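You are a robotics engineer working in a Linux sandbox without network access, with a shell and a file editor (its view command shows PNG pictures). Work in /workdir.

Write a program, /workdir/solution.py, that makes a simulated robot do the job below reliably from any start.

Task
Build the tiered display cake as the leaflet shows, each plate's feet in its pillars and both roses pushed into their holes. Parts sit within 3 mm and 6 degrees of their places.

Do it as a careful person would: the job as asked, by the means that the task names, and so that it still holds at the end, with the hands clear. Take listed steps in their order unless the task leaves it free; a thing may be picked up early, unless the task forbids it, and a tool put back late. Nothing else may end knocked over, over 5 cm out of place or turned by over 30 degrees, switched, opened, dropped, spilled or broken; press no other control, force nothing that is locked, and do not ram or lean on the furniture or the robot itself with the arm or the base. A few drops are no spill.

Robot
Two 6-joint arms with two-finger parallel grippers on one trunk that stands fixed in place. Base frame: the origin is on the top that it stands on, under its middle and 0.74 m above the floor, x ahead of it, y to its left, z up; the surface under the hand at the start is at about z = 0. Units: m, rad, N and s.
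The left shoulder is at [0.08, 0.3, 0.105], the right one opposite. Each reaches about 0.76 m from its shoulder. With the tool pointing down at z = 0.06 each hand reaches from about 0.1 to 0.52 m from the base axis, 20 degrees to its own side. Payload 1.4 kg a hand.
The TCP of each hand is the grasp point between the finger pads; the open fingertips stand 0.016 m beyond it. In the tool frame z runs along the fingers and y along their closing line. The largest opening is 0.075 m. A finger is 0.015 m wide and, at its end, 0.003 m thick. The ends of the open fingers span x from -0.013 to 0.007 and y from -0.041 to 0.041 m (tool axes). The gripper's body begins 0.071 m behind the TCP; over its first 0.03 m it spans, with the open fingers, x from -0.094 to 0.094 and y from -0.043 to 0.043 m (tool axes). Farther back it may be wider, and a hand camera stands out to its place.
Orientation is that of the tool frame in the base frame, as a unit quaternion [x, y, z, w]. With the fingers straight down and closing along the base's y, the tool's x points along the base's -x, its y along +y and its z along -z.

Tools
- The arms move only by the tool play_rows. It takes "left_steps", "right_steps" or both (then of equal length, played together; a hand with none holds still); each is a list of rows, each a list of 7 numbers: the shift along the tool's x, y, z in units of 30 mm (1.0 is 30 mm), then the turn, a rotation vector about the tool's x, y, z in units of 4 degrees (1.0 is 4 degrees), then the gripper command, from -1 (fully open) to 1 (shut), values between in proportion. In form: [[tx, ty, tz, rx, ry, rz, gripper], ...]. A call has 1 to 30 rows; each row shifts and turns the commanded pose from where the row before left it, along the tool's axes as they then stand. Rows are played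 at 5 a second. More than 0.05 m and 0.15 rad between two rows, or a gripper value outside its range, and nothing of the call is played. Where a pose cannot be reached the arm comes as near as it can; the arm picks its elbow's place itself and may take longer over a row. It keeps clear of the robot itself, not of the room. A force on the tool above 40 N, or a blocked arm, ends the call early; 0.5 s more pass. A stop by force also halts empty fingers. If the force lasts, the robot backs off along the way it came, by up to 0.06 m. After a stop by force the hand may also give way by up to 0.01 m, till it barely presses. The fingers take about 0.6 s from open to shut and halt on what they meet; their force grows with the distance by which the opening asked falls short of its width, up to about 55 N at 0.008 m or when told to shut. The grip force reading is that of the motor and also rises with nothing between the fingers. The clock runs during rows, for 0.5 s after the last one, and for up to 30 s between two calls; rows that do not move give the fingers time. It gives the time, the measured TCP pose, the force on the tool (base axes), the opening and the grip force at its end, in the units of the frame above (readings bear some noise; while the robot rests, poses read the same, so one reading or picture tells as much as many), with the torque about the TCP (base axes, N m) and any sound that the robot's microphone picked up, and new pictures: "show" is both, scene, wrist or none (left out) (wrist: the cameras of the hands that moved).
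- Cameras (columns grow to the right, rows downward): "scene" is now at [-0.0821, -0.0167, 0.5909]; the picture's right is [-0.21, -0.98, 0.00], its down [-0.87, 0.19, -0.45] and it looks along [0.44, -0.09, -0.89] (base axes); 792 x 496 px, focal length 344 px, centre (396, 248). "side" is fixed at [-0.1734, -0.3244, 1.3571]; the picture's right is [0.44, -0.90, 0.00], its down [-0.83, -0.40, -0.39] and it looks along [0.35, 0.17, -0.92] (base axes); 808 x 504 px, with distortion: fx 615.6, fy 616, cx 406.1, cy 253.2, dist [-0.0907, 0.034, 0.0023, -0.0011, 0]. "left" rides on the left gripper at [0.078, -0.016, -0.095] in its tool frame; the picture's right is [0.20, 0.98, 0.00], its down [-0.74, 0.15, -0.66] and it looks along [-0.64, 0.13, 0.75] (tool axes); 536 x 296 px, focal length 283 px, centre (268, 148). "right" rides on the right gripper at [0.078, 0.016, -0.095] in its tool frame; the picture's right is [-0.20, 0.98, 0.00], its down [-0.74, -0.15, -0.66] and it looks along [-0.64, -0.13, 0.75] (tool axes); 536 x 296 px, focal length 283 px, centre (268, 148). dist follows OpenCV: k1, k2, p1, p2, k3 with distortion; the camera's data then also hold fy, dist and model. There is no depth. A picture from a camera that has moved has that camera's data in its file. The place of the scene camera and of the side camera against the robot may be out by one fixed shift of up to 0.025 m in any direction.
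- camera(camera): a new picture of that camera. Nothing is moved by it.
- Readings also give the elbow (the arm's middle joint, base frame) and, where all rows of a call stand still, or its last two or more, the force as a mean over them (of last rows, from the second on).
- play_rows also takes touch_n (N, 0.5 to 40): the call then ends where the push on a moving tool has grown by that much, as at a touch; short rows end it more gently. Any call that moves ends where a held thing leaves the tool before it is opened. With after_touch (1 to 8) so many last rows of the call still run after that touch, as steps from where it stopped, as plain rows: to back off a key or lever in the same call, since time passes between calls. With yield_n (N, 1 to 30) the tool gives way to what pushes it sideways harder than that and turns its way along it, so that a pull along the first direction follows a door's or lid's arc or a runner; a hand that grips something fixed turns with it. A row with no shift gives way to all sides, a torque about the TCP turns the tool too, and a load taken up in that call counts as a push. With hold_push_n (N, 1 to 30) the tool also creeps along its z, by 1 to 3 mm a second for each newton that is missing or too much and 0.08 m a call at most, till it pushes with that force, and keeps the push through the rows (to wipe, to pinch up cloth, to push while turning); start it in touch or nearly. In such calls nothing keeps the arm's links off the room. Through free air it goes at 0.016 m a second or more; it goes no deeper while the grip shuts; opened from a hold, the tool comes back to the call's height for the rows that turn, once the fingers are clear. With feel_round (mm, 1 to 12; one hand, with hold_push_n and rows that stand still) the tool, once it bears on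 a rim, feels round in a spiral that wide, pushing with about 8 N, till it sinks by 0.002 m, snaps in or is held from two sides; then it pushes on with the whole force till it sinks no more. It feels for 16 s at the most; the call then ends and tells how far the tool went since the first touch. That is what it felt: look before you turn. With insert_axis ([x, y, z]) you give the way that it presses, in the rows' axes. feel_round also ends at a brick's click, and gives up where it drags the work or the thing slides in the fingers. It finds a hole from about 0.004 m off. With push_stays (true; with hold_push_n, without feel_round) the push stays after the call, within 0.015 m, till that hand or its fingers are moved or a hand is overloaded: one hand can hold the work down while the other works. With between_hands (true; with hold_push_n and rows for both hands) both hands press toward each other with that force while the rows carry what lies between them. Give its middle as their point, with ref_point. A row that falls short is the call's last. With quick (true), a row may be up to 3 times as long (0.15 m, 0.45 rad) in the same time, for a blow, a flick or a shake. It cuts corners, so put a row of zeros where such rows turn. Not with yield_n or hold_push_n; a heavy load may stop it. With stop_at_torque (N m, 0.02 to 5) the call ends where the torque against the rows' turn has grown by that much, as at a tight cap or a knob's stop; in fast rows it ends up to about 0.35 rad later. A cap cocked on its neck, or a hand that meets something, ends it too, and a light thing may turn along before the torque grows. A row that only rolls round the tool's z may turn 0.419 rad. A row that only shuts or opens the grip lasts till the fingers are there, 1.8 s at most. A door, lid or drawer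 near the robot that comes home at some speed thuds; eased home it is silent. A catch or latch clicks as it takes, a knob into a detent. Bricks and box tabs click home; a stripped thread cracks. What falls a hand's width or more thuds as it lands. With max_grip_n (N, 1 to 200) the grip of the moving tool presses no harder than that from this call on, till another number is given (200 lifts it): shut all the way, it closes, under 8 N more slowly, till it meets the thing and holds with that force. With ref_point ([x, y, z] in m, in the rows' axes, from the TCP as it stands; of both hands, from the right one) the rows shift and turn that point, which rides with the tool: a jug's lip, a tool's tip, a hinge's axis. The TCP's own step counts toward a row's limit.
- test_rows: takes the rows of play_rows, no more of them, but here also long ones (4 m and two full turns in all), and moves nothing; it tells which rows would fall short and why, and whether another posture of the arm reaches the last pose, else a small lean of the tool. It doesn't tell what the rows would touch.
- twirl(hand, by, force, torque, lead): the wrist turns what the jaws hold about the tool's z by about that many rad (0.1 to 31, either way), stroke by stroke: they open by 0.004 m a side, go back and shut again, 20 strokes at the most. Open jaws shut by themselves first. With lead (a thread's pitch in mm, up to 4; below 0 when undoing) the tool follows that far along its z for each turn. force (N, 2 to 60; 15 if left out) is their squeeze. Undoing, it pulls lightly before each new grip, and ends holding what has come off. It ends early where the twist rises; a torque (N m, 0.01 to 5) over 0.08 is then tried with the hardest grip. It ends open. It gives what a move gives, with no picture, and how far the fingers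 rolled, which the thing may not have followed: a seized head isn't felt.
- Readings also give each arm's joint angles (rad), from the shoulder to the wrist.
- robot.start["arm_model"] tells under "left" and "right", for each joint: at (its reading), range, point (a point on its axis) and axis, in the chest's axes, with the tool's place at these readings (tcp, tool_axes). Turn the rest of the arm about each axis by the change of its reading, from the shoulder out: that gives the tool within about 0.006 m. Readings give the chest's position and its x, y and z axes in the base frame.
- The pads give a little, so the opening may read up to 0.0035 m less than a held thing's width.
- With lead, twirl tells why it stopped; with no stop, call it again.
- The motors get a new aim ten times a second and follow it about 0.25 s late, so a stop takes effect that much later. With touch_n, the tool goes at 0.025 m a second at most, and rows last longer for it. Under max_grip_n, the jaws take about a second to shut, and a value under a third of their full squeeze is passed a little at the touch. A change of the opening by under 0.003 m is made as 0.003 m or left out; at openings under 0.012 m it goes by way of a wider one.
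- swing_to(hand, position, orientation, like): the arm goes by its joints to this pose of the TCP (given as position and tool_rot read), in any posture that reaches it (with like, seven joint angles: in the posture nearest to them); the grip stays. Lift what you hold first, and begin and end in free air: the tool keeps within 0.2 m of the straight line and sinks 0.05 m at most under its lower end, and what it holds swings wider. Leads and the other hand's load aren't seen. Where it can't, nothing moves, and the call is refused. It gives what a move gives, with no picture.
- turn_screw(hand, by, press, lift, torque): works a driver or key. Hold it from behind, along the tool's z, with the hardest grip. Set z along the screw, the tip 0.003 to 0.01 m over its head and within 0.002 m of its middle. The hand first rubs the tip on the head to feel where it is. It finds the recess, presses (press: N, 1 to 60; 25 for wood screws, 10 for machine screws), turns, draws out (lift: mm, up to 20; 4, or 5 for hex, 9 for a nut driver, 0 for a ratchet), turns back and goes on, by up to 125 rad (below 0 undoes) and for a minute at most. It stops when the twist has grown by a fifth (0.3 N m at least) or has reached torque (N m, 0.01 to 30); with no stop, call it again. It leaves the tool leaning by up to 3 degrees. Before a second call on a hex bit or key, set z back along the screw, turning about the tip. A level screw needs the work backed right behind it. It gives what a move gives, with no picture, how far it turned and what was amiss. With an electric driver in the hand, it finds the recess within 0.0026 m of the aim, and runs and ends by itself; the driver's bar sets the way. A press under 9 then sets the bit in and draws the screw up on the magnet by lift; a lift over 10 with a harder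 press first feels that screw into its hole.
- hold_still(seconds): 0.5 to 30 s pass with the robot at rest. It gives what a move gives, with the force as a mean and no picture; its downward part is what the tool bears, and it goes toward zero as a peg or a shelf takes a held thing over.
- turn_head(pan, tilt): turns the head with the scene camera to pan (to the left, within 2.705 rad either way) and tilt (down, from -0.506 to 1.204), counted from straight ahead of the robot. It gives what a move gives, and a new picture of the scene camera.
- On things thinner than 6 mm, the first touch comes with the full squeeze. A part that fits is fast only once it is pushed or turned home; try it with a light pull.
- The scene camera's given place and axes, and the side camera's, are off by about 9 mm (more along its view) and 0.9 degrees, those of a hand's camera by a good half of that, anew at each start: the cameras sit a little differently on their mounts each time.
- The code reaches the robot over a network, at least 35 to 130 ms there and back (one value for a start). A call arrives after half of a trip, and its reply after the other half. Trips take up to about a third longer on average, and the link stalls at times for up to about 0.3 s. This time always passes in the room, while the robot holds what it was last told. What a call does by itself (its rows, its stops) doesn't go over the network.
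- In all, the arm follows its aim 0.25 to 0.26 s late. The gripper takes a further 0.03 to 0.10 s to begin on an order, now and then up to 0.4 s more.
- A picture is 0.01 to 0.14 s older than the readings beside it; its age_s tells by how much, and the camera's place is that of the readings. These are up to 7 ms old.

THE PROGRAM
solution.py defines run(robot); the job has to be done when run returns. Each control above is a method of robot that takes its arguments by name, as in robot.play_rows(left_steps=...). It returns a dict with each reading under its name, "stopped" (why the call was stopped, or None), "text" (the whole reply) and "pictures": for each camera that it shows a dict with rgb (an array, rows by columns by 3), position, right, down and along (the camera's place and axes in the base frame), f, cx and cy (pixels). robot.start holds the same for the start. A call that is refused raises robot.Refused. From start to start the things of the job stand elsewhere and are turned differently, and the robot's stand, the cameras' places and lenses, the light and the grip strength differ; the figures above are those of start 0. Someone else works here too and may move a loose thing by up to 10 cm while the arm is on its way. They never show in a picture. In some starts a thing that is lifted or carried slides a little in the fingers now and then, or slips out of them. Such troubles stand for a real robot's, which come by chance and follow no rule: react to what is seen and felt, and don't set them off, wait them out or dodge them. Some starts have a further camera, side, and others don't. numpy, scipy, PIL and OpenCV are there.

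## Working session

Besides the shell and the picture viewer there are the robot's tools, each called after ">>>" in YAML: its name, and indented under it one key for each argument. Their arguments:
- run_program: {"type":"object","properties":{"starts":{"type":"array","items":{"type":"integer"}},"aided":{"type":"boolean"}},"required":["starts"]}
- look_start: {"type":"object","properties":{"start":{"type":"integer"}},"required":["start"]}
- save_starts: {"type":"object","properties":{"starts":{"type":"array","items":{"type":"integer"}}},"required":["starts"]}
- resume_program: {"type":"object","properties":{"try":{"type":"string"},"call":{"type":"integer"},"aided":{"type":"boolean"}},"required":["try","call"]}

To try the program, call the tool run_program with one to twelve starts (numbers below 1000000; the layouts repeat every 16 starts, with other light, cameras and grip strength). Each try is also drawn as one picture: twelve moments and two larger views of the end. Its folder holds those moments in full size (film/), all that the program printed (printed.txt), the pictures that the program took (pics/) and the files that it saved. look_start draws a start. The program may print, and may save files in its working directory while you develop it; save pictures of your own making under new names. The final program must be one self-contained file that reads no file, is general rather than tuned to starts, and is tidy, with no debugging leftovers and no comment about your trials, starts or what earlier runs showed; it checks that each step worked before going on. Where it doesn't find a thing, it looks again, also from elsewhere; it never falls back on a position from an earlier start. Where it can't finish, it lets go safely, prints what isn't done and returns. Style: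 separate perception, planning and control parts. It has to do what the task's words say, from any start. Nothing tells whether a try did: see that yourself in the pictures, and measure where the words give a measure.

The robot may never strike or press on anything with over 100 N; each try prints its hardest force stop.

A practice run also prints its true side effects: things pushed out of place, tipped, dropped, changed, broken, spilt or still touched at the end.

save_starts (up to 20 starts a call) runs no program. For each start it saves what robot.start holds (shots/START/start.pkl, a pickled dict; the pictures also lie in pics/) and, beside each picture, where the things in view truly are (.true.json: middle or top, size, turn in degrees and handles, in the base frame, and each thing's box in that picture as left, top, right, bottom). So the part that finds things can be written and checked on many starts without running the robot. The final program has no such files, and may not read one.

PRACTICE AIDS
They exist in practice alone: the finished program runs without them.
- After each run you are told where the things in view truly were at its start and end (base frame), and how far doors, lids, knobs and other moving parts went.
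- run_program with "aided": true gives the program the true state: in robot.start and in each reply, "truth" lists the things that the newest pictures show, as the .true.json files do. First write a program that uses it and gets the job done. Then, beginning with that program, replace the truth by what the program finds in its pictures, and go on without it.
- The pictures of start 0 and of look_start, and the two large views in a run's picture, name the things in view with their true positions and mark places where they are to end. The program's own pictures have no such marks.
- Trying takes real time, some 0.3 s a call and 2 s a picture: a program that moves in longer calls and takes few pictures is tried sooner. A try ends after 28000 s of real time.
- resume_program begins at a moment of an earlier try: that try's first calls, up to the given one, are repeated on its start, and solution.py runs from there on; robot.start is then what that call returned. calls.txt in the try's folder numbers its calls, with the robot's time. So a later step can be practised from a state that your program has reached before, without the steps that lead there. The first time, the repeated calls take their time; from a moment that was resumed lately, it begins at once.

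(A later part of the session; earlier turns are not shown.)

```bash
cd /workdir && cat src/a_geometry.py src/b_shapes.py
```

```text
"""Builds the tiered display cake with a two-armed robot.

The file has five parts: geometry (the robot's and the parts' shapes), perception,
planning, control, and the job itself, which follows the leaflet's steps.
"""
from collections import Counter
from contextlib import suppress
from copy import copy
from dataclasses import dataclass, field, replace
from functools import cached_property

import cv2
import numpy as np
from scipy import ndimage
from scipy.optimize import least_squares
from scipy.spatial.transform import Rotation

# ======================================================================================
# Geometry
# ======================================================================================

DEG = np.pi / 180
MM = 1e-3
UP = np.array([0.0, 0.0, 1.0])
HANDS = ("left", "right")


def norm(v):
    return np.linalg.norm(v, axis=-1)


def unit(v):
    v = np.asarray(v, float)
    return v / np.maximum(norm(v), 1e-12)[..., None]


def wrap(angle, period=2 * np.pi):
    return (angle + period / 2) % period - period / 2


def rot(vector):
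    return cv2.Rodrigues(np.asarray(vector, float))[0]


def rotvec(matrix):
    return Rotation.from_matrix(matrix).as_rotvec()


def turn(axis, angle):
    """Rotation matrices about a coordinate axis (0, 1 or 2) for any array of angles."""
    angle = np.asarray(angle, float)
    i, j = (axis + 1) % 3, (axis + 2) % 3
    out = np.zeros(angle.shape + (3, 3))
    out[..., axis, axis] = 1
    out[..., i, i] = out[..., j, j] = np.cos(angle)
    out[..., j, i] = np.sin(angle)
    out[..., i, j] = -np.sin(angle)
    return out


def pose(rotation=np.eye(3), position=(0.0, 0.0, 0.0)):
    rotation, position = np.asarray(rotation, float), np.asarray(position, float)
    out = np.zeros(np.broadcast_shapes(rotation.shape[:-2], position.shape[:-1]) + (4, 4))
    out[..., :3, :3], out[..., :3, 3], out[..., 3, 3] = rotation, position, 1
    return out


def shift(vector):
    return pose(position=vector)


def inverse(frame):
    back = np.swapaxes(frame[..., :3, :3], -1, -2)
    return pose(back, -(back @ frame[..., :3, 3:])[..., 0])


def apply(frame, points):
    return points @ np.swapaxes(frame[..., :3, :3], -1, -2) + frame[..., None, :3, 3]


def nudge(frame, step):
    """The frame shifted and turned about its own origin by a 6-vector in outer axes."""
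    return pose(rot(step[3:6]) @ frame[:3, :3], frame[:3, 3] + step[:3])


def gap(start, goal):
    """The 6-vector that nudges one frame onto another."""
    turned = rotvec(goal[..., :3, :3] @ np.swapaxes(start[..., :3, :3], -1, -2))
    return np.concatenate([goal[..., :3, 3] - start[..., :3, 3], turned], -1)


def axis_frame(axis, origin):
    """A frame whose z is the axis and whose y is level."""
    axis = unit(axis)
    azimuth, tilt = np.arctan2(axis[..., 1], axis[..., 0]), np.arccos(np.clip(axis[..., 2], -1, 1))
    return pose(turn(2, azimuth) @ turn(1, tilt), origin)


def levelled(frame, height):
    return pose(turn(2, np.arctan2(frame[1, 0], frame[0, 0])), [*frame[:2, 3], height])


def ring(radius, height, angles):
    return np.stack(np.broadcast_arrays(radius * np.cos(angles), radius * np.sin(angles), height), -1)


def grid(*axes):
    """Every combination of the given values, as one flat array for each axis."""
    return [a.ravel() for a in np.meshgrid(*axes, indexing="ij")]


class ArmModel:
    """Kinematics and bulk of one arm, with the corrections that calibration finds."""

    LOW = np.array([-2.58, -1.535, 0.035, -1.535, -1.535, -2.059])
    HIGH = np.array([2.58, 2.059, 3.054, 1.535, 1.535, 2.059])
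    SHOULDER = np.array([0.02, 0.0, 0.0])
    UPPER = np.array([0.0, 0.0, 0.264])
    FORE = np.array([0.245, 0.0, 0.06])
    LINK = np.array([0.074, 0.0, 0.0])
    TOOL = pose([[0, 0, 1], [0, 1, 0], [-1, 0, 0]], [0.1663, 0.0, -0.044])
    # For each moving link: its centre of mass, its mass, and how many joints carry it.
    MASSES = [((0, 0, 0.132), 1.4, 2), ((0.12, 0, 0.055), 1.0, 3), ((0.05, 0, 0.05), 0.45, 4), ((-0.04, 0, -0.125), 1.0, 6)]
    # Spheres (x, z, radius in mm) that fill one finger, in tool axes.
    FINGER = MM * np.array(
        [(-2, 14.5, 1.5), (3, 14.5, 1.5), (-7, 8, 1.7), (0, 9, 1.7), (6, 9, 1.7), (-14, 0, 2.5), (-5, 0, 2.5), (5, 0, 2.5)]
        + [(x, -12, 3) for x in (-24, -10, 4)] + [(x, -24, 4.5) for x in (-34, -22, -10, 3)]
        + [(x, -38, 7) for x in (-46, -30, -15, 0)] + [(x, -59, 11) for x in (-84, -64, -44, -23, -2)])

    def __init__(self, hand):
        self.side = 1 if hand == "left" else -1
        self.base = shift([0.06, 0.3 * self.side, 0.105])
        self.offsets, self.softness = np.zeros(6), np.ones(3)
        self.mount, self.skew = np.eye(4), np.eye(4)
        self.shunned = []
        lens_y = -17 * self.side
        body = [(x, y, -79, 13) for x in (-81, -56, -31, -6) for y in (-29, 0, 29)]
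        body += [(-44, 0, z, 31) for z in (-115, -140, -165, -190)]
        body += [(x, lens_y * (x + 44) / 130, -122, 8) for x in (-5, 12, 29, 46, 63)]
        body += [(87, lens_y + y, -108, 18) for y in (-11, 11)]
        links = [[(0, 0, -70, 48), (10, 0, -10, 55)],
                 [(0, 0, z, 42) for z in (55, 100, 145, 190)] + [(0, 0, 255, 54)],
                 [(25, 0, 45, 48)] + [(x, 0, 60, 35) for x in (80, 120, 160, 200)] + [(245, 0, 60, 42)],
                 [(35, 0, 15, 36), (74, 0, 66, 41)], body]
        self.links = [MM * np.array(spheres, float) for spheres in links]
        self.radii = np.concatenate([s[:, 3] for s in self.links] + [self.FINGER[:, 2]] * 2)
        self.group = np.repeat(np.arange(6), [len(s) for s in self.links] + [2 * len(self.FINGER)])
        self.round = (self.group < 5) & ~np.isclose(self.radii, 13 * MM)

    def frames(self, q):
        q = np.asarray(q)
        waist = self.base @ pose(turn(2, q[..., 0]))
        upper = waist @ pose(turn(1, q[..., 1]), self.SHOULDER)
        fore = upper @ pose(turn(1, q[..., 2] - np.pi / 2), self.UPPER)
        link = fore @ pose(turn(1, q[..., 3]), self.FORE)
        tool = link @ pose(turn(2, q[..., 4]) @ turn(0, q[..., 5]), self.LINK) @ self.TOOL
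        return waist, upper, fore, link, tool

    def tool(self, q):
        return self.frames(q)[-1]

    def solve(self, tool):
        """Joint angles that put the tool at the given poses; NaN where out of reach."""
        wrist = inverse(self.base) @ tool @ inverse(self.TOOL)
        x, y, z = np.moveaxis(wrist[..., :3, 3], -1, 0)
        waist = np.arctan2(y, x)
        rest = turn(2, -waist) @ wrist[..., :3, :3]
        yaw = np.arcsin(np.clip(rest[..., 1, 0], -1, 1))
        pitch = np.arctan2(-rest[..., 2, 0], rest[..., 0, 0])
        rest = turn(2, -yaw) @ turn(1, -pitch) @ rest
        roll = np.arctan2(rest[..., 2, 1], rest[..., 1, 1])
        out = np.hypot(x, y) - self.SHOULDER[0] - self.LINK[0] * np.cos(pitch)
        high = z + self.LINK[0] * np.sin(pitch)
        a, b = norm(self.UPPER), norm(self.FORE)
        cosine = (out ** 2 + high ** 2 - a * a - b * b) / (2 * a * b)
        bend = np.arccos(np.where(np.abs(cosine) < 1, cosine, np.nan))
        shoulder = np.arctan2(out, high) - np.arctan2(b * np.sin(bend), a + b * np.cos(bend))
        elbow = bend + np.arctan2(self.FORE[2], self.FORE[0])
        return np.stack([waist, shoulder, elbow, wrap(pitch - shoulder - elbow + np.pi / 2), yaw, roll], -1)

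    def motors(self, read_pose):
        return self.solve(self.skew @ read_pose)

    def as_read(self, q):
        """The pose that the robot itself would give for a posture."""
        return inverse(self.skew) @ self.tool(q - self.offsets)

    def slack(self, q):
        """How far (rad) a posture is from the joints' limits, from singular ones and from those that proved blocked."""
        read = self.as_read(q)
        versions = np.array([q, q - self.offsets, self.solve(read)])
        room = np.minimum(np.minimum(versions - self.LOW, self.HIGH - versions).min(-1), versions[..., 2] - 0.5).min(0)
        wrist = (inverse(self.base) @ read @ inverse(self.TOOL))[..., :2, 3]
        room = np.minimum(room, 3 * ((wrist * ring(1, 0, q[..., 0])[..., :2]).sum(-1) - 0.085))
        for posture in self.shunned:
            room = np.minimum(room, 0.045 + 0.5 * norm(q - posture) ** 2)
        return np.nan_to_num(room, nan=-1.0)

    def torques(self, q, point, force):
        """The joint torques with which the tool exerts a force at a point."""
        waist, upper, fore, link, tool = self.frames(q)
        wrist = tool @ inverse(self.TOOL)
        joints = zip((waist, upper, fore, link, link @ shift(self.LINK), wrist), (2, 1, 1, 1, 2, 0))
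        return np.stack([(np.cross(point - frame[..., :3, 3], force) * frame[..., :3, axis]).sum(-1)
                         for frame, axis in joints], -1)

    def true_joints(self, motors):
        """Where the links are, given the motors' angles: they sag, and rest on one side of the gears' play."""
        weight = sum(self.torques(motors, apply(frame, np.array([centre]))[..., 0, :], -9.8 * mass * UP) * (np.arange(6) < joints)
                     for frame, (centre, mass, joints) in zip(self.frames(motors)[1:], self.MASSES))
        sag = weight * np.repeat(self.softness[:2] * [0.0008, 0.004], 3)
        play = 0.0025 * self.softness[2] * np.tanh(weight / [1e3, 0.3, 0.3, 0.05, 0.05, 0.05])
        return motors + self.offsets + sag + play

    def fingertips(self, width):
        """The corners of the fingers that the hand's camera sees as their ends."""
        return np.array([(7.4 * MM, s * (width / 2 + 0.9 * MM) - 0.4 * MM * self.side, 11.3 * MM) for s in (1, -1)])

    def finger_centres(self, width):
        x, z, radius = self.FINGER.T
        return np.concatenate([np.c_[x, s * (width / 2 + radius), z] for s in (1, -1)])

    @staticmethod
    def hand_solids(width):
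        """Both fingers and the gripper's body as planes (n, d), inside where n.p < d."""
        half = width / 2
        fingers = [[(0, -s, 0, -half - 0.0008), (1, 0, 0, 0.008), (0, 0, 1, 0.0155), (0, 0, -1, 0.07),
                    (-1, 0, 0.9, 0.02), (0, s, 0.3, half + 0.008)] for s in (1, -1)]
        body = [(1, 0, 0, 0.012), (-1, 0, 0, 0.096), (0, 1, 0, 0.045), (0, -1, 0, 0.045),
                (0, 0, 1, -0.062), (0, 0, -1, 0.094)]
        return np.array(fingers + [body])

    def spheres(self, q, width):
        frames = self.frames(q)
        parts = [apply(frame, link[:, :3]) for frame, link in zip(frames, self.links)]
        return np.concatenate(parts + [apply(frames[-1], self.finger_centres(width))], -2)


# What a surface looks like. OPEN is whatever lies behind a thing, VAGUE has no one colour.
OPEN, WHITE, CREAM, GOLD, RIM, RIBBON, PETAL, LEAF, DARK, WOOD, MARBLE, SHADE, VAGUE = range(13)
PALE = [WHITE, CREAM, MARBLE]


class Shape:
    """What a rigid body offers: cast (rays), lines (candidate edges) and distance (to points)."""

    def edges(self, eye, spacing):
        """Points where the material changes as seen from the eye, the direction across
        each edge, and the materials before and beyond it."""
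        points, tangents = self.lines(eye, spacing)
        across = unit(np.cross(points - eye, tangents))
        before, beyond = (self.cast(eye, unit(points + side * 6e-5 * across - eye))[1] for side in (-1, 1))
        flip = before == OPEN
        across[flip], before[flip], beyond[flip] = -across[flip], beyond[flip], OPEN
        keep = (before != beyond) & (before != VAGUE) & (beyond != VAGUE) & ((before != LEAF) | (beyond != OPEN))
        return points[keep], across[keep], before[keep], beyond[keep]


class Board(Shape):
    """A box that stands on its frame's origin; sizes in mm."""

    def __init__(self, size, material):
        self.half, self.material = MM * np.array(size) / 2, material
        self.middle, self.top, self.reach = UP * self.half, 2 * self.half[2], norm(self.half)

    def cast(self, eye, rays):
        near_side = (self.middle - np.sign(rays) * self.half - eye) / (rays + 1e-12)
        far_side = (self.middle + np.sign(rays) * self.half - eye) / (rays + 1e-12)
        hit = (near_side.max(1) < far_side.min(1)) & (near_side.max(1) > 0)
        return np.where(hit, near_side.max(1), np.inf), np.where(hit, self.material, OPEN)

    def lines(self, eye, spacing):
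        points, tangents = [], []
        for axis, half in enumerate(self.half):
            steps = np.linspace(-1, 1, 2 + int(min(2 * half / spacing, 40)))[1:-1]
            points.append(np.roll(np.c_[tuple(grid(steps, [-1, 1], [-1, 1]))], axis, 1))
            tangents.append(np.tile(np.eye(3)[axis], (len(points[-1]), 1)))
        return np.concatenate(points) * self.half + self.middle, np.concatenate(tangents)

    def distance(self, points):
        return box_distance(np.abs(points - self.middle) - self.half)


class Turned(Shape):
    """A solid of revolution, with holes let into its top and feet set under it.

    A profile lists (radius, height, material of the stretch up to here) in mm, from the
    bottom upward. Height 0 is the face that the part rests on once it is seated.
    """

    def __init__(self, profile, holes=(), feet=()):
        self.profile = MM * np.array(profile, float)[:, :2]
        self.radius, self.top = self.profile.max(0)
        self.material = profile[int(np.argmax(self.profile[:, 1]))][2]
        self.holes = np.array([(x * MM, y * MM, self.top) for x, y, _ in holes]).reshape(-1, 3)
        self.feet = np.array([(x * MM, y * MM, 0.0) for x, y in feet]).reshape(-1, 3)
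        self.mouths = np.array([(bore + 1.5) * MM for _, _, bore in holes])
        turned = [(np.zeros(3), profile)]
        turned += [(at, [(bore + 1.5, 0, CREAM), (bore, -1.5, CREAM), (bore, -14, DARK), (0, -14, DARK)])
                   for at, (_, _, bore) in zip(self.holes, holes)]
        turned += [(at, [(0, -7, DARK), (2.3, -7, DARK), (3.7, -4, DARK), (3.7, 0, DARK)]) for at in self.feet]
        cones = np.array([(*(at + UP * z0 * MM), r0 * MM, (r1 - r0) * MM, (z1 - z0 or 0.02) * MM, material, n)
                          for n, (at, points) in enumerate(turned)
                          for (r0, z0, _), (r1, z1, material) in zip(points, points[1:])])
        self.origins, (self.start, self.flare, self.rise) = cones[:, :3], cones[:, 3:6].T
        self.materials, self.pierced = cones[:, 6].astype(int), cones[:, 7] == 0
        self.bottom = self.origins[:, 2].min()
        self.middle = UP * (self.top + self.bottom) / 2
        self.reach = np.hypot(self.radius, (self.top - self.bottom) / 2)

    def cast(self, eye, rays):
        origin, slope = eye - self.origins, self.flare / self.rise
        radius = self.start + slope * origin[:, 2]
        climb = rays[:, 2:] * slope
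        a = (rays[:, :2] ** 2).sum(1, keepdims=True) - climb ** 2
        b = rays[:, :2] @ origin[:, :2].T - radius * climb
        root = b * b - a * ((origin[:, :2] ** 2).sum(1) - radius ** 2)
        distance = (-b - np.sign(self.rise) * np.sqrt(np.abs(root))) / (a + 1e-30)
        share = (origin[:, 2] + distance * rays[:, 2:]) / self.rise
        distance[(root < 0) | (share < -1e-3) | (share > 1 + 1e-3) | (distance < 0)] = np.inf
        if len(self.holes) and eye[2] > self.top:
            on_top = eye + rays * (self.top - eye[2]) / np.minimum(rays[:, 2:], -1e-9)
            through = (norm(on_top[:, None] - self.holes) < 0.997 * self.mouths).any(1)
            distance[np.ix_(through, self.pierced)] = np.inf
        nearest = distance.min(1)
        return nearest, np.where(np.isfinite(nearest), self.materials[distance.argmin(1)], OPEN)

    def lines(self, eye, spacing):
        counts = np.where(self.start > 0, np.clip(2 * np.pi * self.start / spacing, 10, 110), 0).astype(int)
        cone = np.repeat(np.arange(len(counts)), counts)
        angle = 2 * np.pi * (np.arange(len(cone)) + 0.3) / counts[cone]
        points = [self.origins[cone] + ring(self.start[cone], 0, angle)]
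        tangents = [ring(1, 0, angle + np.pi / 2)]
        origin = eye - self.origins
        cosine = (self.start + self.flare / self.rise * origin[:, 2]) / (norm(origin[:, :2]) + 1e-9)
        counts = np.where(np.abs(cosine) < 1, np.hypot(self.flare, self.rise) / spacing + 0.6, 0).astype(int)
        cone = np.repeat(np.arange(len(counts)), counts)
        share = (np.arange(len(cone)) % counts[cone] + 0.5) / counts[cone]
        for side in (1, -1):
            angle = np.arctan2(origin[cone, 1], origin[cone, 0]) + side * np.arccos(cosine[cone])
            along = ring(self.flare[cone], self.rise[cone], angle)
            points.append(self.origins[cone] + ring(self.start[cone], 0, angle) + share[:, None] * along)
            tangents.append(along)
        return np.concatenate(points), np.concatenate(tangents)

    def distance(self, points):
        walls = self.rise > 1.2 * MM
        offset, half = points[..., None, :] - self.origins[walls], self.rise[walls] / 2
        radius = (self.start + self.flare / 2 + np.abs(self.flare) / 4)[walls]
        beyond = np.stack([norm(offset[..., :2]) - radius, np.abs(offset[..., 2] - half) - half], -1)
        return box_distance(beyond).min(-1)

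    @cached_property
    def spheres(self):
        """Centres and radii of spheres that stand for the part while it is carried."""
        if self.radius < 0.03:
            heights = np.linspace(self.bottom + 2 * MM, self.top - 0.6 * self.radius, 8)
            centres = heights[:, None] * UP
            return centres, np.minimum(self.radius, 0.55 * (heights - self.bottom))
        angles, cake = np.arange(0, 360, 12) * DEG, self.profile[-2, 0] + 3 * MM
        layers = [(ring(self.radius - 2 * MM, 2 * MM, angles), 2.5 * MM), (self.feet - 3 * MM * UP, 4 * MM),
                  (ring(cake - 15 * MM, self.top - 16 * MM, angles[::3]), 19 * MM)]
        return np.concatenate([c for c, _ in layers]), np.concatenate([np.full(len(c), r) for c, r in layers])


def box_distance(beyond):
    return norm(np.maximum(beyond, 0)) + np.minimum(beyond.max(-1), 0)


def square(half):
    return [(half, half), (-half, half), (-half, -half), (half, -half)]


def drum(radius, bottom, top):
    return Turned([(0, bottom, VAGUE), (radius, bottom, VAGUE), (radius, top, VAGUE), (0, top, VAGUE)])


def pillar_shape(collar, shaft, peg, height):
    return Turned([(0, -13, WHITE), (peg - 1.5, -13, WHITE), (peg, -9, WHITE), (peg, 0, WHITE), (collar, 0, WHITE),
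                   (collar, 3, WHITE), (shaft, 6, WHITE), (shaft, height - 10, WHITE), (collar, height - 10, WHITE),
                   (collar, height - 7.5, WHITE), (collar, height - 4.5, GOLD), (collar, height, WHITE),
                   (5.5, height, WHITE), (4, height - 2.5, WHITE), (4, height - 11, DARK), (0, height - 11, DARK)])


def tier_shape(plate, thick, cake, ribbon, height, holes, feet=()):
    face, edge = (GOLD, RIM) if feet else (MARBLE, MARBLE)
    return Turned([(0, 0, SHADE), (plate, 0, SHADE), (plate, thick, edge), (cake + 2.5, thick, face),
                   (cake + 2.5, thick + 3, VAGUE), (cake, thick + 5, VAGUE), (cake, ribbon, RIBBON),
                   (cake, height - 3, CREAM), (cake - 1, height - 1, CREAM), (cake - 3, height, CREAM),
                   (0, height, CREAM)], holes, feet)


TALL = pillar_shape(11, 8, 4, 50)
SHORT = pillar_shape(9, 6.8, 3.7, 40)
ROSE = Turned([(0, -12, WHITE), (1.5, -12, WHITE), (3, -8, WHITE), (3, 0, WHITE), (10, 0, LEAF), (12.5, 3, LEAF),
               (15.5, 8, PETAL), (16.5, 17, PETAL), (11, 22, PETAL), (4, 25, PETAL), (0, 25, PETAL)])
BOTTOM = tier_shape(115, 10, 95, 27, 64, [(x, y, 4.7) for x, y in square(36.8)] + [(0, 0, 3.2)])
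MIDDLE = tier_shape(78, 4, 61.9, 19.7, 48, [(x, y, 3.8) for x, y in square(21.9)], square(36.8))
TOP = tier_shape(55, 4, 39, 19.7, 42, [(0, 0, 3.3)], square(21.9))
STAND_HEIGHT = 42 * MM
STANDS = {MIDDLE: drum(57, -42, -7), TOP: drum(38, -42, -7)}
BRACKETS = {MIDDLE: Board((22, 164, 7), VAGUE), TOP: Board((22, 124, 7), VAGUE)}
WEIGHTS = {MIDDLE: 3.5, TOP: 1.5}
RACK = Board((106, 258, 20), WOOD)
LEAFLET, LEAFLET_LEAN = Board((3, 420, 292), WHITE), 25 * DEG


@dataclass(eq=False)
class Thing:
    """A body where it was last seen, and how plainly the pictures showed it there."""
    shape: Shape
    frame: np.ndarray
    name: str = ""
    score: float = 0.0
    covariance: np.ndarray = None

    @property
    def axis(self):
        return self.frame[:3, 2]

    @property
    def centre(self):
        return self.at(self.shape.middle)

    def at(self, points):
        return points @ self.frame[:3, :3].T + self.frame[:3, 3]

    def local(self, points):
        return (points - self.frame[:3, 3]) @ self.frame[:3, :3]

    def moved(self, motion):
        return replace(self, frame=motion @ self.frame)

    def cast(self, eye, rays):
        return self.shape.cast(self.local(eye), rays @ self.frame[:3, :3])
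```

```bash
cd /workdir && cat src/c_view.py src/d_find.py src/e_calibrate.py
```

```text
# ======================================================================================
# Perception
# ======================================================================================

def ramp(x, low, high):
    return np.clip((x - low) / (high - low), 0, 1)


class Bulk:
    """The robot's own body as something that blocks the view."""

    def __init__(self, postures):
        """postures: an (ArmModel, joints, finger opening) for each arm."""
        self.centres = np.concatenate([arm.spheres(q, width)[arm.round] for arm, q, width in postures])
        self.radii = np.concatenate([arm.radii[arm.round] for arm, _, _ in postures])
        self.hands = [(inverse(arm.tool(q)), arm.hand_solids(width)) for arm, q, width in postures]

    def hides(self, eye, points):
        rays, towards = unit(points - eye), self.centres - eye
        along = rays @ towards.T
        hidden = (((towards ** 2).sum(1) - along ** 2 < self.radii ** 2) & (along > 1.5 * self.radii)
                  & (along < norm(points - eye)[:, None])).any(1)
        for back, solids in self.hands:
            speed = np.einsum("spk,nk->nsp", solids[..., :3], (points - eye) @ back[:3, :3].T) + 1e-12
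            crossing = (solids[..., 3] - solids[..., :3] @ apply(back, eye[None])[0]) / speed
            enter, leave = np.where(speed < 0, crossing, 0).max(2), np.where(speed > 0, crossing, 1).min(2)
            hidden |= (enter < leave).any(1)
        return hidden


class View:
    """One picture, the camera that took it, and how like each material its pixels are."""

    def __init__(self, picture, frame, bulk, balance=(0.0, 0.0)):
        self.rgb, self.frame, self.bulk, self.balance = picture["rgb"], frame, bulk, balance
        self.focal = picture["f"]
        self.middle = np.array([picture["cx"], picture["cy"]]) - 0.5
        self.size = np.array(self.rgb.shape[1::-1])
        self.slack = 0.02 * MM

    def placed(self, frame, slack=0.02 * MM):
        """The same picture from a corrected camera pose; slack is how far it may still misplace things."""
        view = copy(self)
        view.frame, view.slack = frame, slack
        return view

    def doubted(self, slack=1 * MM):
        return self.placed(self.frame, slack)

    @property
    def eye(self):
        return self.frame[:3, 3]

    def project(self, points):
        local = (points - self.eye) @ self.frame[:3, :3]
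        return self.focal * local[..., :2] / np.maximum(local[..., 2:], 1e-3) + self.middle

    def rays(self, pixels):
        flat = (np.asarray(pixels, float) - self.middle) / self.focal
        return unit(np.concatenate([flat, np.ones_like(flat[..., :1])], -1)) @ self.frame[:3, :3].T

    def on_level(self, pixels, height):
        rays = self.rays(pixels)
        return self.eye + rays * (height - self.eye[2]) / np.minimum(rays[..., 2:], -1e-3)

    def pixel_size(self, point):
        return max((point - self.eye) @ self.frame[:3, 2], 0.02) / self.focal

    def shows(self, points, things=(), border=4):
        """Which points are in the picture and hidden by neither the robot nor the things."""
        pixels = self.project(points)
        seen = ((pixels > border) & (pixels < self.size - 1 - border)).all(1) & ~self.bulk.hides(self.eye, points)
        rays, distance = unit(points - self.eye), norm(points - self.eye)
        for thing in things:
            near = seen & (norm(np.cross(thing.centre - self.eye, rays)) < thing.shape.reach)
            if near.any():
                seen[near] = thing.cast(self.eye, rays[near])[0] > distance[near] - 1 * MM
        return seen

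    @cached_property
    def colour(self):
        return cv2.GaussianBlur(self.rgb.astype(np.float32), (0, 0), 0.7)

    @cached_property
    def hue(self):
        """Tint (green to red, the same in light and shade) and warmth (blue to yellow)."""
        red, green, blue = np.log(self.colour + 4).transpose(2, 0, 1)
        return red - 1.5 * green + 0.5 * blue - self.balance[0], green - blue - self.balance[1]

    def table_balance(self):
        """This camera's colour cast, judged by the table top, which fills most of a view."""
        tint, warmth = self.hue
        table = (warmth < 0.42) & (self.colour[..., 1] > 50)
        table &= tint < np.percentile(tint[table], 20) + 0.07
        return float(np.median(tint[table])) + 0.22, float(np.median(warmth[table])) - 0.26

    @cached_property
    def contrast(self):
        """Brightness and two colour differences, weighted so that colour edges count too."""
        return cv2.transform(self.colour, np.array([[0.33, 0.34, 0.33], [2.0, -3.0, 1.0], [0.4, 0.4, -0.8]]))

    @cached_property
    def likeness(self):
        tint, warmth = self.hue
        light = self.colour.max(2)
        around = cv2.blur(cv2.dilate(light, np.ones((21, 21), np.uint8)), (9, 9))
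        maps = np.zeros((VAGUE,) + light.shape, np.float32)
        pale = ramp(tint, -0.15, -0.07) * ramp(tint, 0.26, 0.14) * ramp(warmth, 0.56, 0.4) * ramp(light, 35, 75)
        maps[PALE] = np.maximum(pale, ramp(self.colour.min(2), 175, 205))
        maps[[GOLD, RIM]] = ramp(warmth, 0.33, 0.52) * ramp(tint, 0.25, 0.1) * ramp(light, 25, 55)
        maps[[RIBBON, PETAL]] = ramp(tint, 0.15, 0.38) * ramp(warmth - 0.5 * tint, 0.4, 0.2)
        maps[DARK] = ramp(light / (around + 1), 0.8, 0.5)
        maps[WOOD] = ramp(warmth, 0.35, 0.5) * ramp(tint, 0.0, 0.08)
        maps[LEAF] = (1 - maps[PETAL]) * (1 - maps[WHITE])
        maps[SHADE] = 0.7
        return maps

    def like(self, materials, pixels):
        column, row = np.moveaxis(np.clip(np.rint(pixels).astype(int), 0, self.size - 1), -1, 0)
        return self.likeness[materials, row, column]


class Outline:
    """The edges that a thing should show in a view."""

    def __init__(self, thing, view, others=(), spacing=3.0):
        size = view.pixel_size(thing.centre)
        points, across, before, beyond = thing.shape.edges(thing.local(view.eye), spacing * size)
        points, across = apply(thing.frame, points), across @ thing.frame[:3, :3].T
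        seen = view.shows(points, others)
        self.view, self.share = view, seen.sum() / max(len(seen), 1)
        self.points, self.before, self.beyond = points[seen], before[seen], beyond[seen]
        self.pixels = view.project(self.points)
        self.stands_out = np.ones(len(self.points))
        rays, pale = unit(self.points - view.eye), np.isin(self.before, PALE)
        for other in others:
            ahead = pale & (norm(np.cross(other.centre - view.eye, rays)) < other.shape.reach)
            if ahead.any():
                self.stands_out[ahead] *= ~np.isin(other.cast(view.eye, rays[ahead])[1], PALE)
        self.normals = unit(across[seen] @ view.frame[:3, :2])

    def agreement(self, pixels, step=1.6):
        """How well the colours on both sides suit each edge, were it at these pixels."""
        aside, before, beyond = step * self.normals[:, None], self.before[:, None], self.beyond[:, None]
        outside = self.view.like(np.where(beyond == OPEN, before, beyond), pixels + aside)
        return self.view.like(before, pixels - aside) * np.where(beyond == OPEN, 1 - 0.7 * outside * self.stands_out[:, None], outside)

    def best_shift(self, reach, stride=2):
        """The shift in the picture at which the colours agree best, and how well they do."""
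        steps = stride * np.arange(-(reach // stride), reach // stride + 1)
        shifts = np.c_[tuple(grid(steps, steps))]
        scores = self.agreement(self.pixels[:, None] + shifts, max(1.6, stride)).mean(0)
        best = np.argmax(scores - 0.02 * (norm(shifts) / reach) ** 2)
        return shifts[best], scores[best]

    def measure(self, reach):
        """For each edge, how far along its normal the picture has it, and how plainly."""
        offsets = np.arange(-reach - 1, reach + 1.01, 0.5)
        pixels = self.pixels[:, None] + offsets[:, None] * self.normals[:, None]
        along = (self.normals[:, ::-1] * [1, -1])[:, None]
        colours = sum(cv2.remap(self.view.contrast, (pixels + side * along).astype(np.float32), None,
                                cv2.INTER_CUBIC, borderMode=cv2.BORDER_REPLICATE) for side in (-0.7, 0.7)) / 2
        slope = norm(np.gradient(colours, 0.5, axis=1))
        left, middle, right = slope[:, :-2], slope[:, 1:-1], slope[:, 2:]
        plain = middle ** 2 / (middle ** 2 + 7.0 ** 2) * (0.1 + 0.9 * self.agreement(pixels[:, 1:-1]))
        plain *= (middle >= left) & (middle > right)
        pick = np.arange(len(plain)), np.argmax(
            plain * middle ** 0.25 * np.exp(-0.5 * (offsets[1:-1] / reach) ** 2), 1)
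        fine = np.clip((right - left)[pick] / (2 * (2 * middle - left - right)[pick] + 1e-6), -1, 1)
        return offsets[1:-1][pick[1]] + 0.5 * fine, plain[pick]


def near(frame, metres, radians, axes=np.eye(3)):
    """A belief that a pose is about this one, give or take so much along and about the axes."""
    spread = np.r_[np.broadcast_to(metres, 3), np.broadcast_to(radians, 3)]
    return lambda other: (gap(frame, other).reshape(2, 3) @ axes).ravel() / spread


def slide(thing, view, reach, others=(), normal=UP):
    """The thing moved within a plane, by up to reach, to where its colours agree best."""
    outline = Outline(thing, view, others, spacing=5)
    if len(outline.points) < 8:
        return replace(thing, score=0.0)
    pixels = max(int(reach / view.pixel_size(thing.centre)), 2)
    moved, score = outline.best_shift(pixels, max(pixels // 12, 1 + (pixels > 4)))
    ray = view.rays(view.project(thing.centre) + moved)
    centre = view.eye + ray * ((thing.centre - view.eye) @ normal) / (ray @ normal)
    return replace(thing, frame=shift(centre - thing.centre) @ thing.frame, score=score)


def fit(thing, views, belief, others=(), reaches=(6, 4, 2.5, 2)):
    """Refines a thing's pose until its edges lie on those in the views.

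    belief gives the scaled errors of a pose by what was known before. Each view may have faults: a shift,
    a widened outline and a wrong scale. The result's score tells how plainly the views show the thing there.
    """
    frame, faults = thing.frame, np.zeros((len(views), 4))
    firmness = 1 / np.ravel([[view.slack / view.pixel_size(thing.centre)] * 2 + [0.1, 0.1 * MM / thing.shape.reach]
                             for view in views])
    for reach in reaches:
        rows, misses, plainness = [np.zeros((0, 6 + faults.size))], [[]], [[]]
        for n, view in enumerate(views):
            outline = Outline(replace(thing, frame=frame), view, others)
            if not len(outline.points):
                continue
            by_faults = np.zeros((len(outline.points),) + faults.shape)
            by_faults[:, n] = np.c_[outline.normals, outline.beyond == OPEN,
                                    ((outline.pixels - outline.pixels.mean(0)) * outline.normals).sum(1)]
            outline.pixels = outline.pixels + (by_faults[:, n] @ faults[n])[:, None] * outline.normals
            local = (outline.points - view.eye) @ view.frame[:3, :3]
            slope = np.c_[outline.normals, -(outline.normals * local[:, :2]).sum(1) / local[:, 2]]
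            slope = view.focal * slope / local[:, 2:] @ view.frame[:3, :3].T
            rows.append(np.c_[slope, np.cross(outline.points - frame[:3, 3], slope), by_faults.reshape(len(slope), -1)])
            miss, plain = outline.measure(reach)
            misses.append(miss)
            plainness.append(plain)
        rows, misses, plainness = (np.concatenate(x) for x in (rows, misses, plainness))
        if len(rows) < 12:
            return replace(thing, score=0.0)
        doubt = belief(frame)
        doubt_rows = np.array([belief(nudge(frame, d)) - doubt for d in 1e-5 * np.eye(6)]).T / 1e-5
        known = np.diag(np.r_[np.ones(6), firmness ** 2])
        known[:6, :6] += doubt_rows.T @ doubt_rows
        pull = -np.r_[doubt_rows.T @ doubt, firmness ** 2 * faults.ravel()]
        left = misses
        for scale in reach * np.array([0.7, 0.4, 0.3]):
            weights = plainness / (1 + (left / scale) ** 2) / 0.7 ** 2
            information = rows.T @ (weights[:, None] * rows) + known
            step = np.linalg.solve(information, rows.T @ (weights * misses) + pull)
            left = misses - rows @ step
        frame, faults = nudge(frame, step[:6]), faults + step[6:].reshape(faults.shape)
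    return replace(thing, frame=frame, score=float(np.mean(plainness * np.exp(-0.5 * (left / 1.2) ** 2))),
                   covariance=np.linalg.inv(information)[:6, :6])


# The stretch of table (x, y) on which things are looked for.
AREA = np.array([[-0.06, -0.68], [0.62, 0.6]])


def best(things):
    return max(things, key=lambda thing: thing.score, default=None)


def area_spots(spacing):
    return np.c_[tuple(grid(*(np.arange(low, high, spacing) for low, high in AREA.T), [0.0]))]


def find_fixture(shape, view, yaws, height=0.0, lean=0.0, others=(), unsure=0.001):
    """Searches the whole table for a large thing that stands at a known height."""
    base = pose(turn(1, lean), UP * height)
    mark = apply(base, (shape.middle if lean else UP * shape.top)[None])
    spots = area_spots(0.05)
    spots = spots[view.shows(spots + mark, others) & (view.like(shape.material, view.project(spots + mark)) > 0.5)]
    guesses = [slide(Thing(shape, pose(turn(2, yaw), spot) @ base), view, 0.035, others)
               for spot in spots for yaw in yaws]
    guesses.sort(key=lambda thing: -thing.score)
    return best(fit(guess, [view], near(guess.frame, [0.02, 0.02, unsure], [unsure, unsure, 0.2]), others, (10, 7, 4, 2.5, 2))
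                for guess in guesses[:4])


def resting_poses(shape, spot):
    """The ways in which a small part can rest with its middle over a spot."""
    for tilt in np.array((0, 54, 84, 180) if shape is ROSE else (0, 90, 180)) * DEG:
        radius, height = (shape.profile - shape.middle[1:]).T
        lift = (radius * np.sin(tilt) - height * np.cos(tilt)).max()
        for azimuth in np.arange(0, 360, 30 if shape is ROSE else 15) * DEG if 0 < tilt < 3 else [0.0]:
            yield axis_frame(ring(np.sin(tilt), np.cos(tilt), azimuth), spot + UP * lift) @ shift(-shape.middle)


def resting_belief(thing, height=3 * MM):
    """A belief that a part keeps its tilt and height, which gives way to plain evidence."""
    def belief(frame):
        moved = Thing(thing.shape, frame).centre - thing.centre
        turned = gap(thing.frame, frame)[3:]
        firm = np.r_[moved[2] / height, turned[:2] / (1.5 * DEG)]
        return np.r_[moved[:2] / 0.01, turned[2] / 0.3, 2 * np.arcsinh(firm / 2)]
    return belief


def part_name(thing, view):
    if thing.shape is not ROSE:
        return "tall pillar" if thing.shape is TALL else "short pillar"
    column, row = np.rint(view.project(thing.at(UP * 0.012))).astype(int)
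    half = int(0.016 / view.pixel_size(thing.centre))
    patch = np.s_[max(row - half, 0):row + half, max(column - half, 0):column + half]
    weights = view.likeness[PETAL][patch] * view.colour[patch][..., 0] + 1e-6
    return "red rose" if np.average(view.hue[0][patch], weights=weights) > 1.15 else "pink rose"


def find_parts(view, fixtures, support, farthest=1.0):
    """The pillars and roses that a view shows. support gives the height of what lies under a spot."""
    step = 2
    pixels = np.stack(np.meshgrid(*(np.arange(0, n, step) for n in view.size)), -1)
    ground = view.on_level(pixels, 0.012)
    inside = ((ground[..., :2] > AREA[0]) & (ground[..., :2] < AREA[1])).all(-1) & (norm(ground - view.eye) < farthest)
    found = []
    for material, shapes in ((PETAL, [ROSE]), (WHITE, [TALL, SHORT])):
        mask = inside & (view.likeness[material, ::step, ::step] > 0.6)
        blocked = np.zeros_like(mask)
        blocked[mask] = ~view.shows(view.on_level(pixels[mask], -0.001), [t for t in fixtures if t.shape is not RACK] + found)
        mask &= ~ndimage.binary_dilation(blocked, iterations=2)
        for _ in range(16):
            thickness = ndimage.distance_transform_edt(mask) * step * norm(ground - view.eye) / view.focal
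            seed = np.unravel_index(np.argmax(ndimage.gaussian_filter(thickness, 1)), mask.shape)
            if thickness[seed] < 4 * MM:
                break
            around = mask & (norm(ground - ground[seed]) < 0.03)
            part = explain_patch([view], pixels[around].mean(0), shapes, fixtures + found, support(ground[seed]))
            mask &= norm(ground - ground[seed]) > 0.01
            if part.score > 0.42 and all(norm(part.centre - other.centre) > 0.014 for other in found):
                found.append(part)
                covered = np.zeros_like(mask)
                covered[mask] = part.cast(view.eye, view.rays(pixels[mask]))[1] != OPEN
                mask &= ~ndimage.binary_dilation(covered, iterations=2)
    return found


def explain_patch(views, pixel, shapes, others, level):
    """The part and pose that best account for a patch of the first view, and suit the other views."""
    guesses = []
    for shape in shapes:
        for frame in resting_poses(shape, UP * level):
            guess = Thing(shape, frame)
            guess = guess.moved(shift(views[0].on_level(pixel, guess.centre[2]) - guess.centre))
            guess = slide(guess, views[0], 0.018, others)
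            guess.score += sum(slide(guess, view, 2.5 * MM, others).score for view in views[1:])
            guesses.append(guess)
    guesses.sort(key=lambda thing: -thing.score)
    fits = [fit(guess, views, resting_belief(guess), others, (4, 2.5, 1.5)) for guess in guesses[:5]]
    return best(replace(part, score=part.score * min(1.0, 0.3 + Outline(part, views[0], others).share),
                        name=part_name(part, views[0])) for part in fits)


def between_pads(load):
    """A small part as closing fingers leave it: centred between them, its axis in their plane."""
    axis = unit(load.axis * [1, 0, 1])
    return replace(load, frame=pose(rot(np.cross(load.axis, axis)) @ load.frame[:3, :3], load.frame[:3, 3] * [1, 0, 1]))


def find_held(part, tool, views, others):
    """The pose of a part in a hand, where it may have slid or swivelled between the pads."""
    axes = tool[:3, :3]

    def refined(guess):
        if part.shape in STANDS:
            return fit(guess, views, near(guess.frame, 2 * MM, 2 * DEG), others, (12, 8, 5, 3, 2))
        return fit(guess, views, near(guess.frame, MM * np.array([2, 1.5, 2]), DEG * np.array([2, 4, 2]), axes), others, (8, 5, 3, 2))

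    return refined(part)


def find_fingertips(views, model, width):
    """The pixels of both fingertips: the ends of what is dark in all of a hand's pictures."""
    zoom, camera = 4, views[0].placed(model.mount)
    light = np.mean([view.colour[..., 1] for view in views], 0)
    around = cv2.blur(cv2.morphologyEx(light, cv2.MORPH_CLOSE, np.ones((45, 45), np.uint8)), (9, 9))
    dark = cv2.resize(light / around, None, fx=zoom, fy=zoom) < 0.56
    pixels = (np.stack(np.meshgrid(*map(np.arange, dark.shape[::-1])), -1) + 0.5) / zoom - 0.5
    expected = camera.project(model.fingertips(width))
    across = unit(expected[0] - expected[1])
    upward, tips = np.array([across[1], -across[0]]), []
    for guess in expected:
        labels, count = ndimage.label(dark & (norm(pixels - guess) < 50))
        if not count:
            return None
        finger = pixels[labels == 1 + np.argmax(np.bincount(labels.ravel())[1:])]
        height = finger @ upward
        tips.append(finger[height > height.max() - 2].mean(0) + upward)
    return np.array(tips)


class Calibration:
    """Finds the errors of each arm's readings and camera mount from its pictures of the tiers, which stand level."""

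    SPREAD = np.r_[[20 * MM] * 3, DEG * np.array([0.4, 1.5, 0.4, 0.3, 0.6, 0.3, 3, 2, 2]), [5 * MM] * 3, [0.5 * DEG] * 3, [0.4] * 3]

    def __init__(self, models, homes):
        """homes: for each arm, a read pose at which the read position is nearly true."""
        self.models, self.homes, self.mounts = models, homes, [model.mount for model in models]
        self.first_guesses, self.marks = {}, {}
        self.sightings = {model: [] for model in models}
        self.tips = {}
        self.values = np.zeros(len(models) * len(self.SPREAD))

    def mark(self, tier):
        self.first_guesses[tier.shape] = self.marks[tier.shape] = tier
        self.values = np.r_[self.values, 0, 0, 0]

    def add(self, model, read_pose, lag, view, tier):
        to_camera = np.kron(np.eye(2), view.frame[:3, :3].T)
        covariance = to_camera @ tier.covariance @ to_camera.T + np.diag(np.repeat([0.4 * MM, 0.1 * DEG], 3) ** 2)
        self.sightings[model].append(
            (read_pose, lag, tier.shape, inverse(view.frame) @ tier.frame, np.linalg.inv(np.linalg.cholesky(covariance))))

    def errors(self, values):
        """Applies the values to the models, and tells how badly they then explain what was seen."""
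        of_arms, of_marks = np.split(values, [len(self.models) * len(self.SPREAD)])
        for tier, (x, y, yaw) in zip(self.first_guesses.values(), 0.03 * of_marks.reshape(-1, 3)):
            self.marks[tier.shape] = replace(tier, frame=nudge(tier.frame, np.r_[x, y, 0, 0, 0, yaw]))
        errors = []
        for model, home, mount, x in zip(self.models, self.homes, self.mounts, of_arms.reshape(len(self.models), -1) * self.SPREAD):
            model.skew, model.mount = nudge(home, x[:6]) @ inverse(home), nudge(mount, x[12:18])
            model.offsets, model.softness = x[6:12], 1 + x[18:]
            errors.append(gap(home, model.tool(model.true_joints(model.motors(home))))[:3] / (2 * MM))
            if self.sightings[model]:
                read_poses, lags, shapes, seen, scale = map(np.array, zip(*self.sightings[model]))
                cameras = model.tool(model.true_joints(np.nan_to_num(model.motors(read_poses)) + lags)) @ model.mount
                expected = inverse(cameras) @ np.array([self.marks[shape].frame for shape in shapes])
                errors += list(np.einsum("nij,nj->ni", scale, gap(seen, expected)))
            if model in self.tips:
                view, width, pixels = self.tips[model]
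                errors += list((view.placed(model.mount).project(model.fingertips(width)) - pixels) / 0.7)
        return np.r_[values, 3 * np.arcsinh(np.concatenate(errors) / 3)]

    def solve(self):
        self.values = least_squares(self.errors, self.values, ftol=1e-3).x
        return float(np.sqrt(np.mean(self.errors(self.values)[len(self.values):] ** 2)))
```

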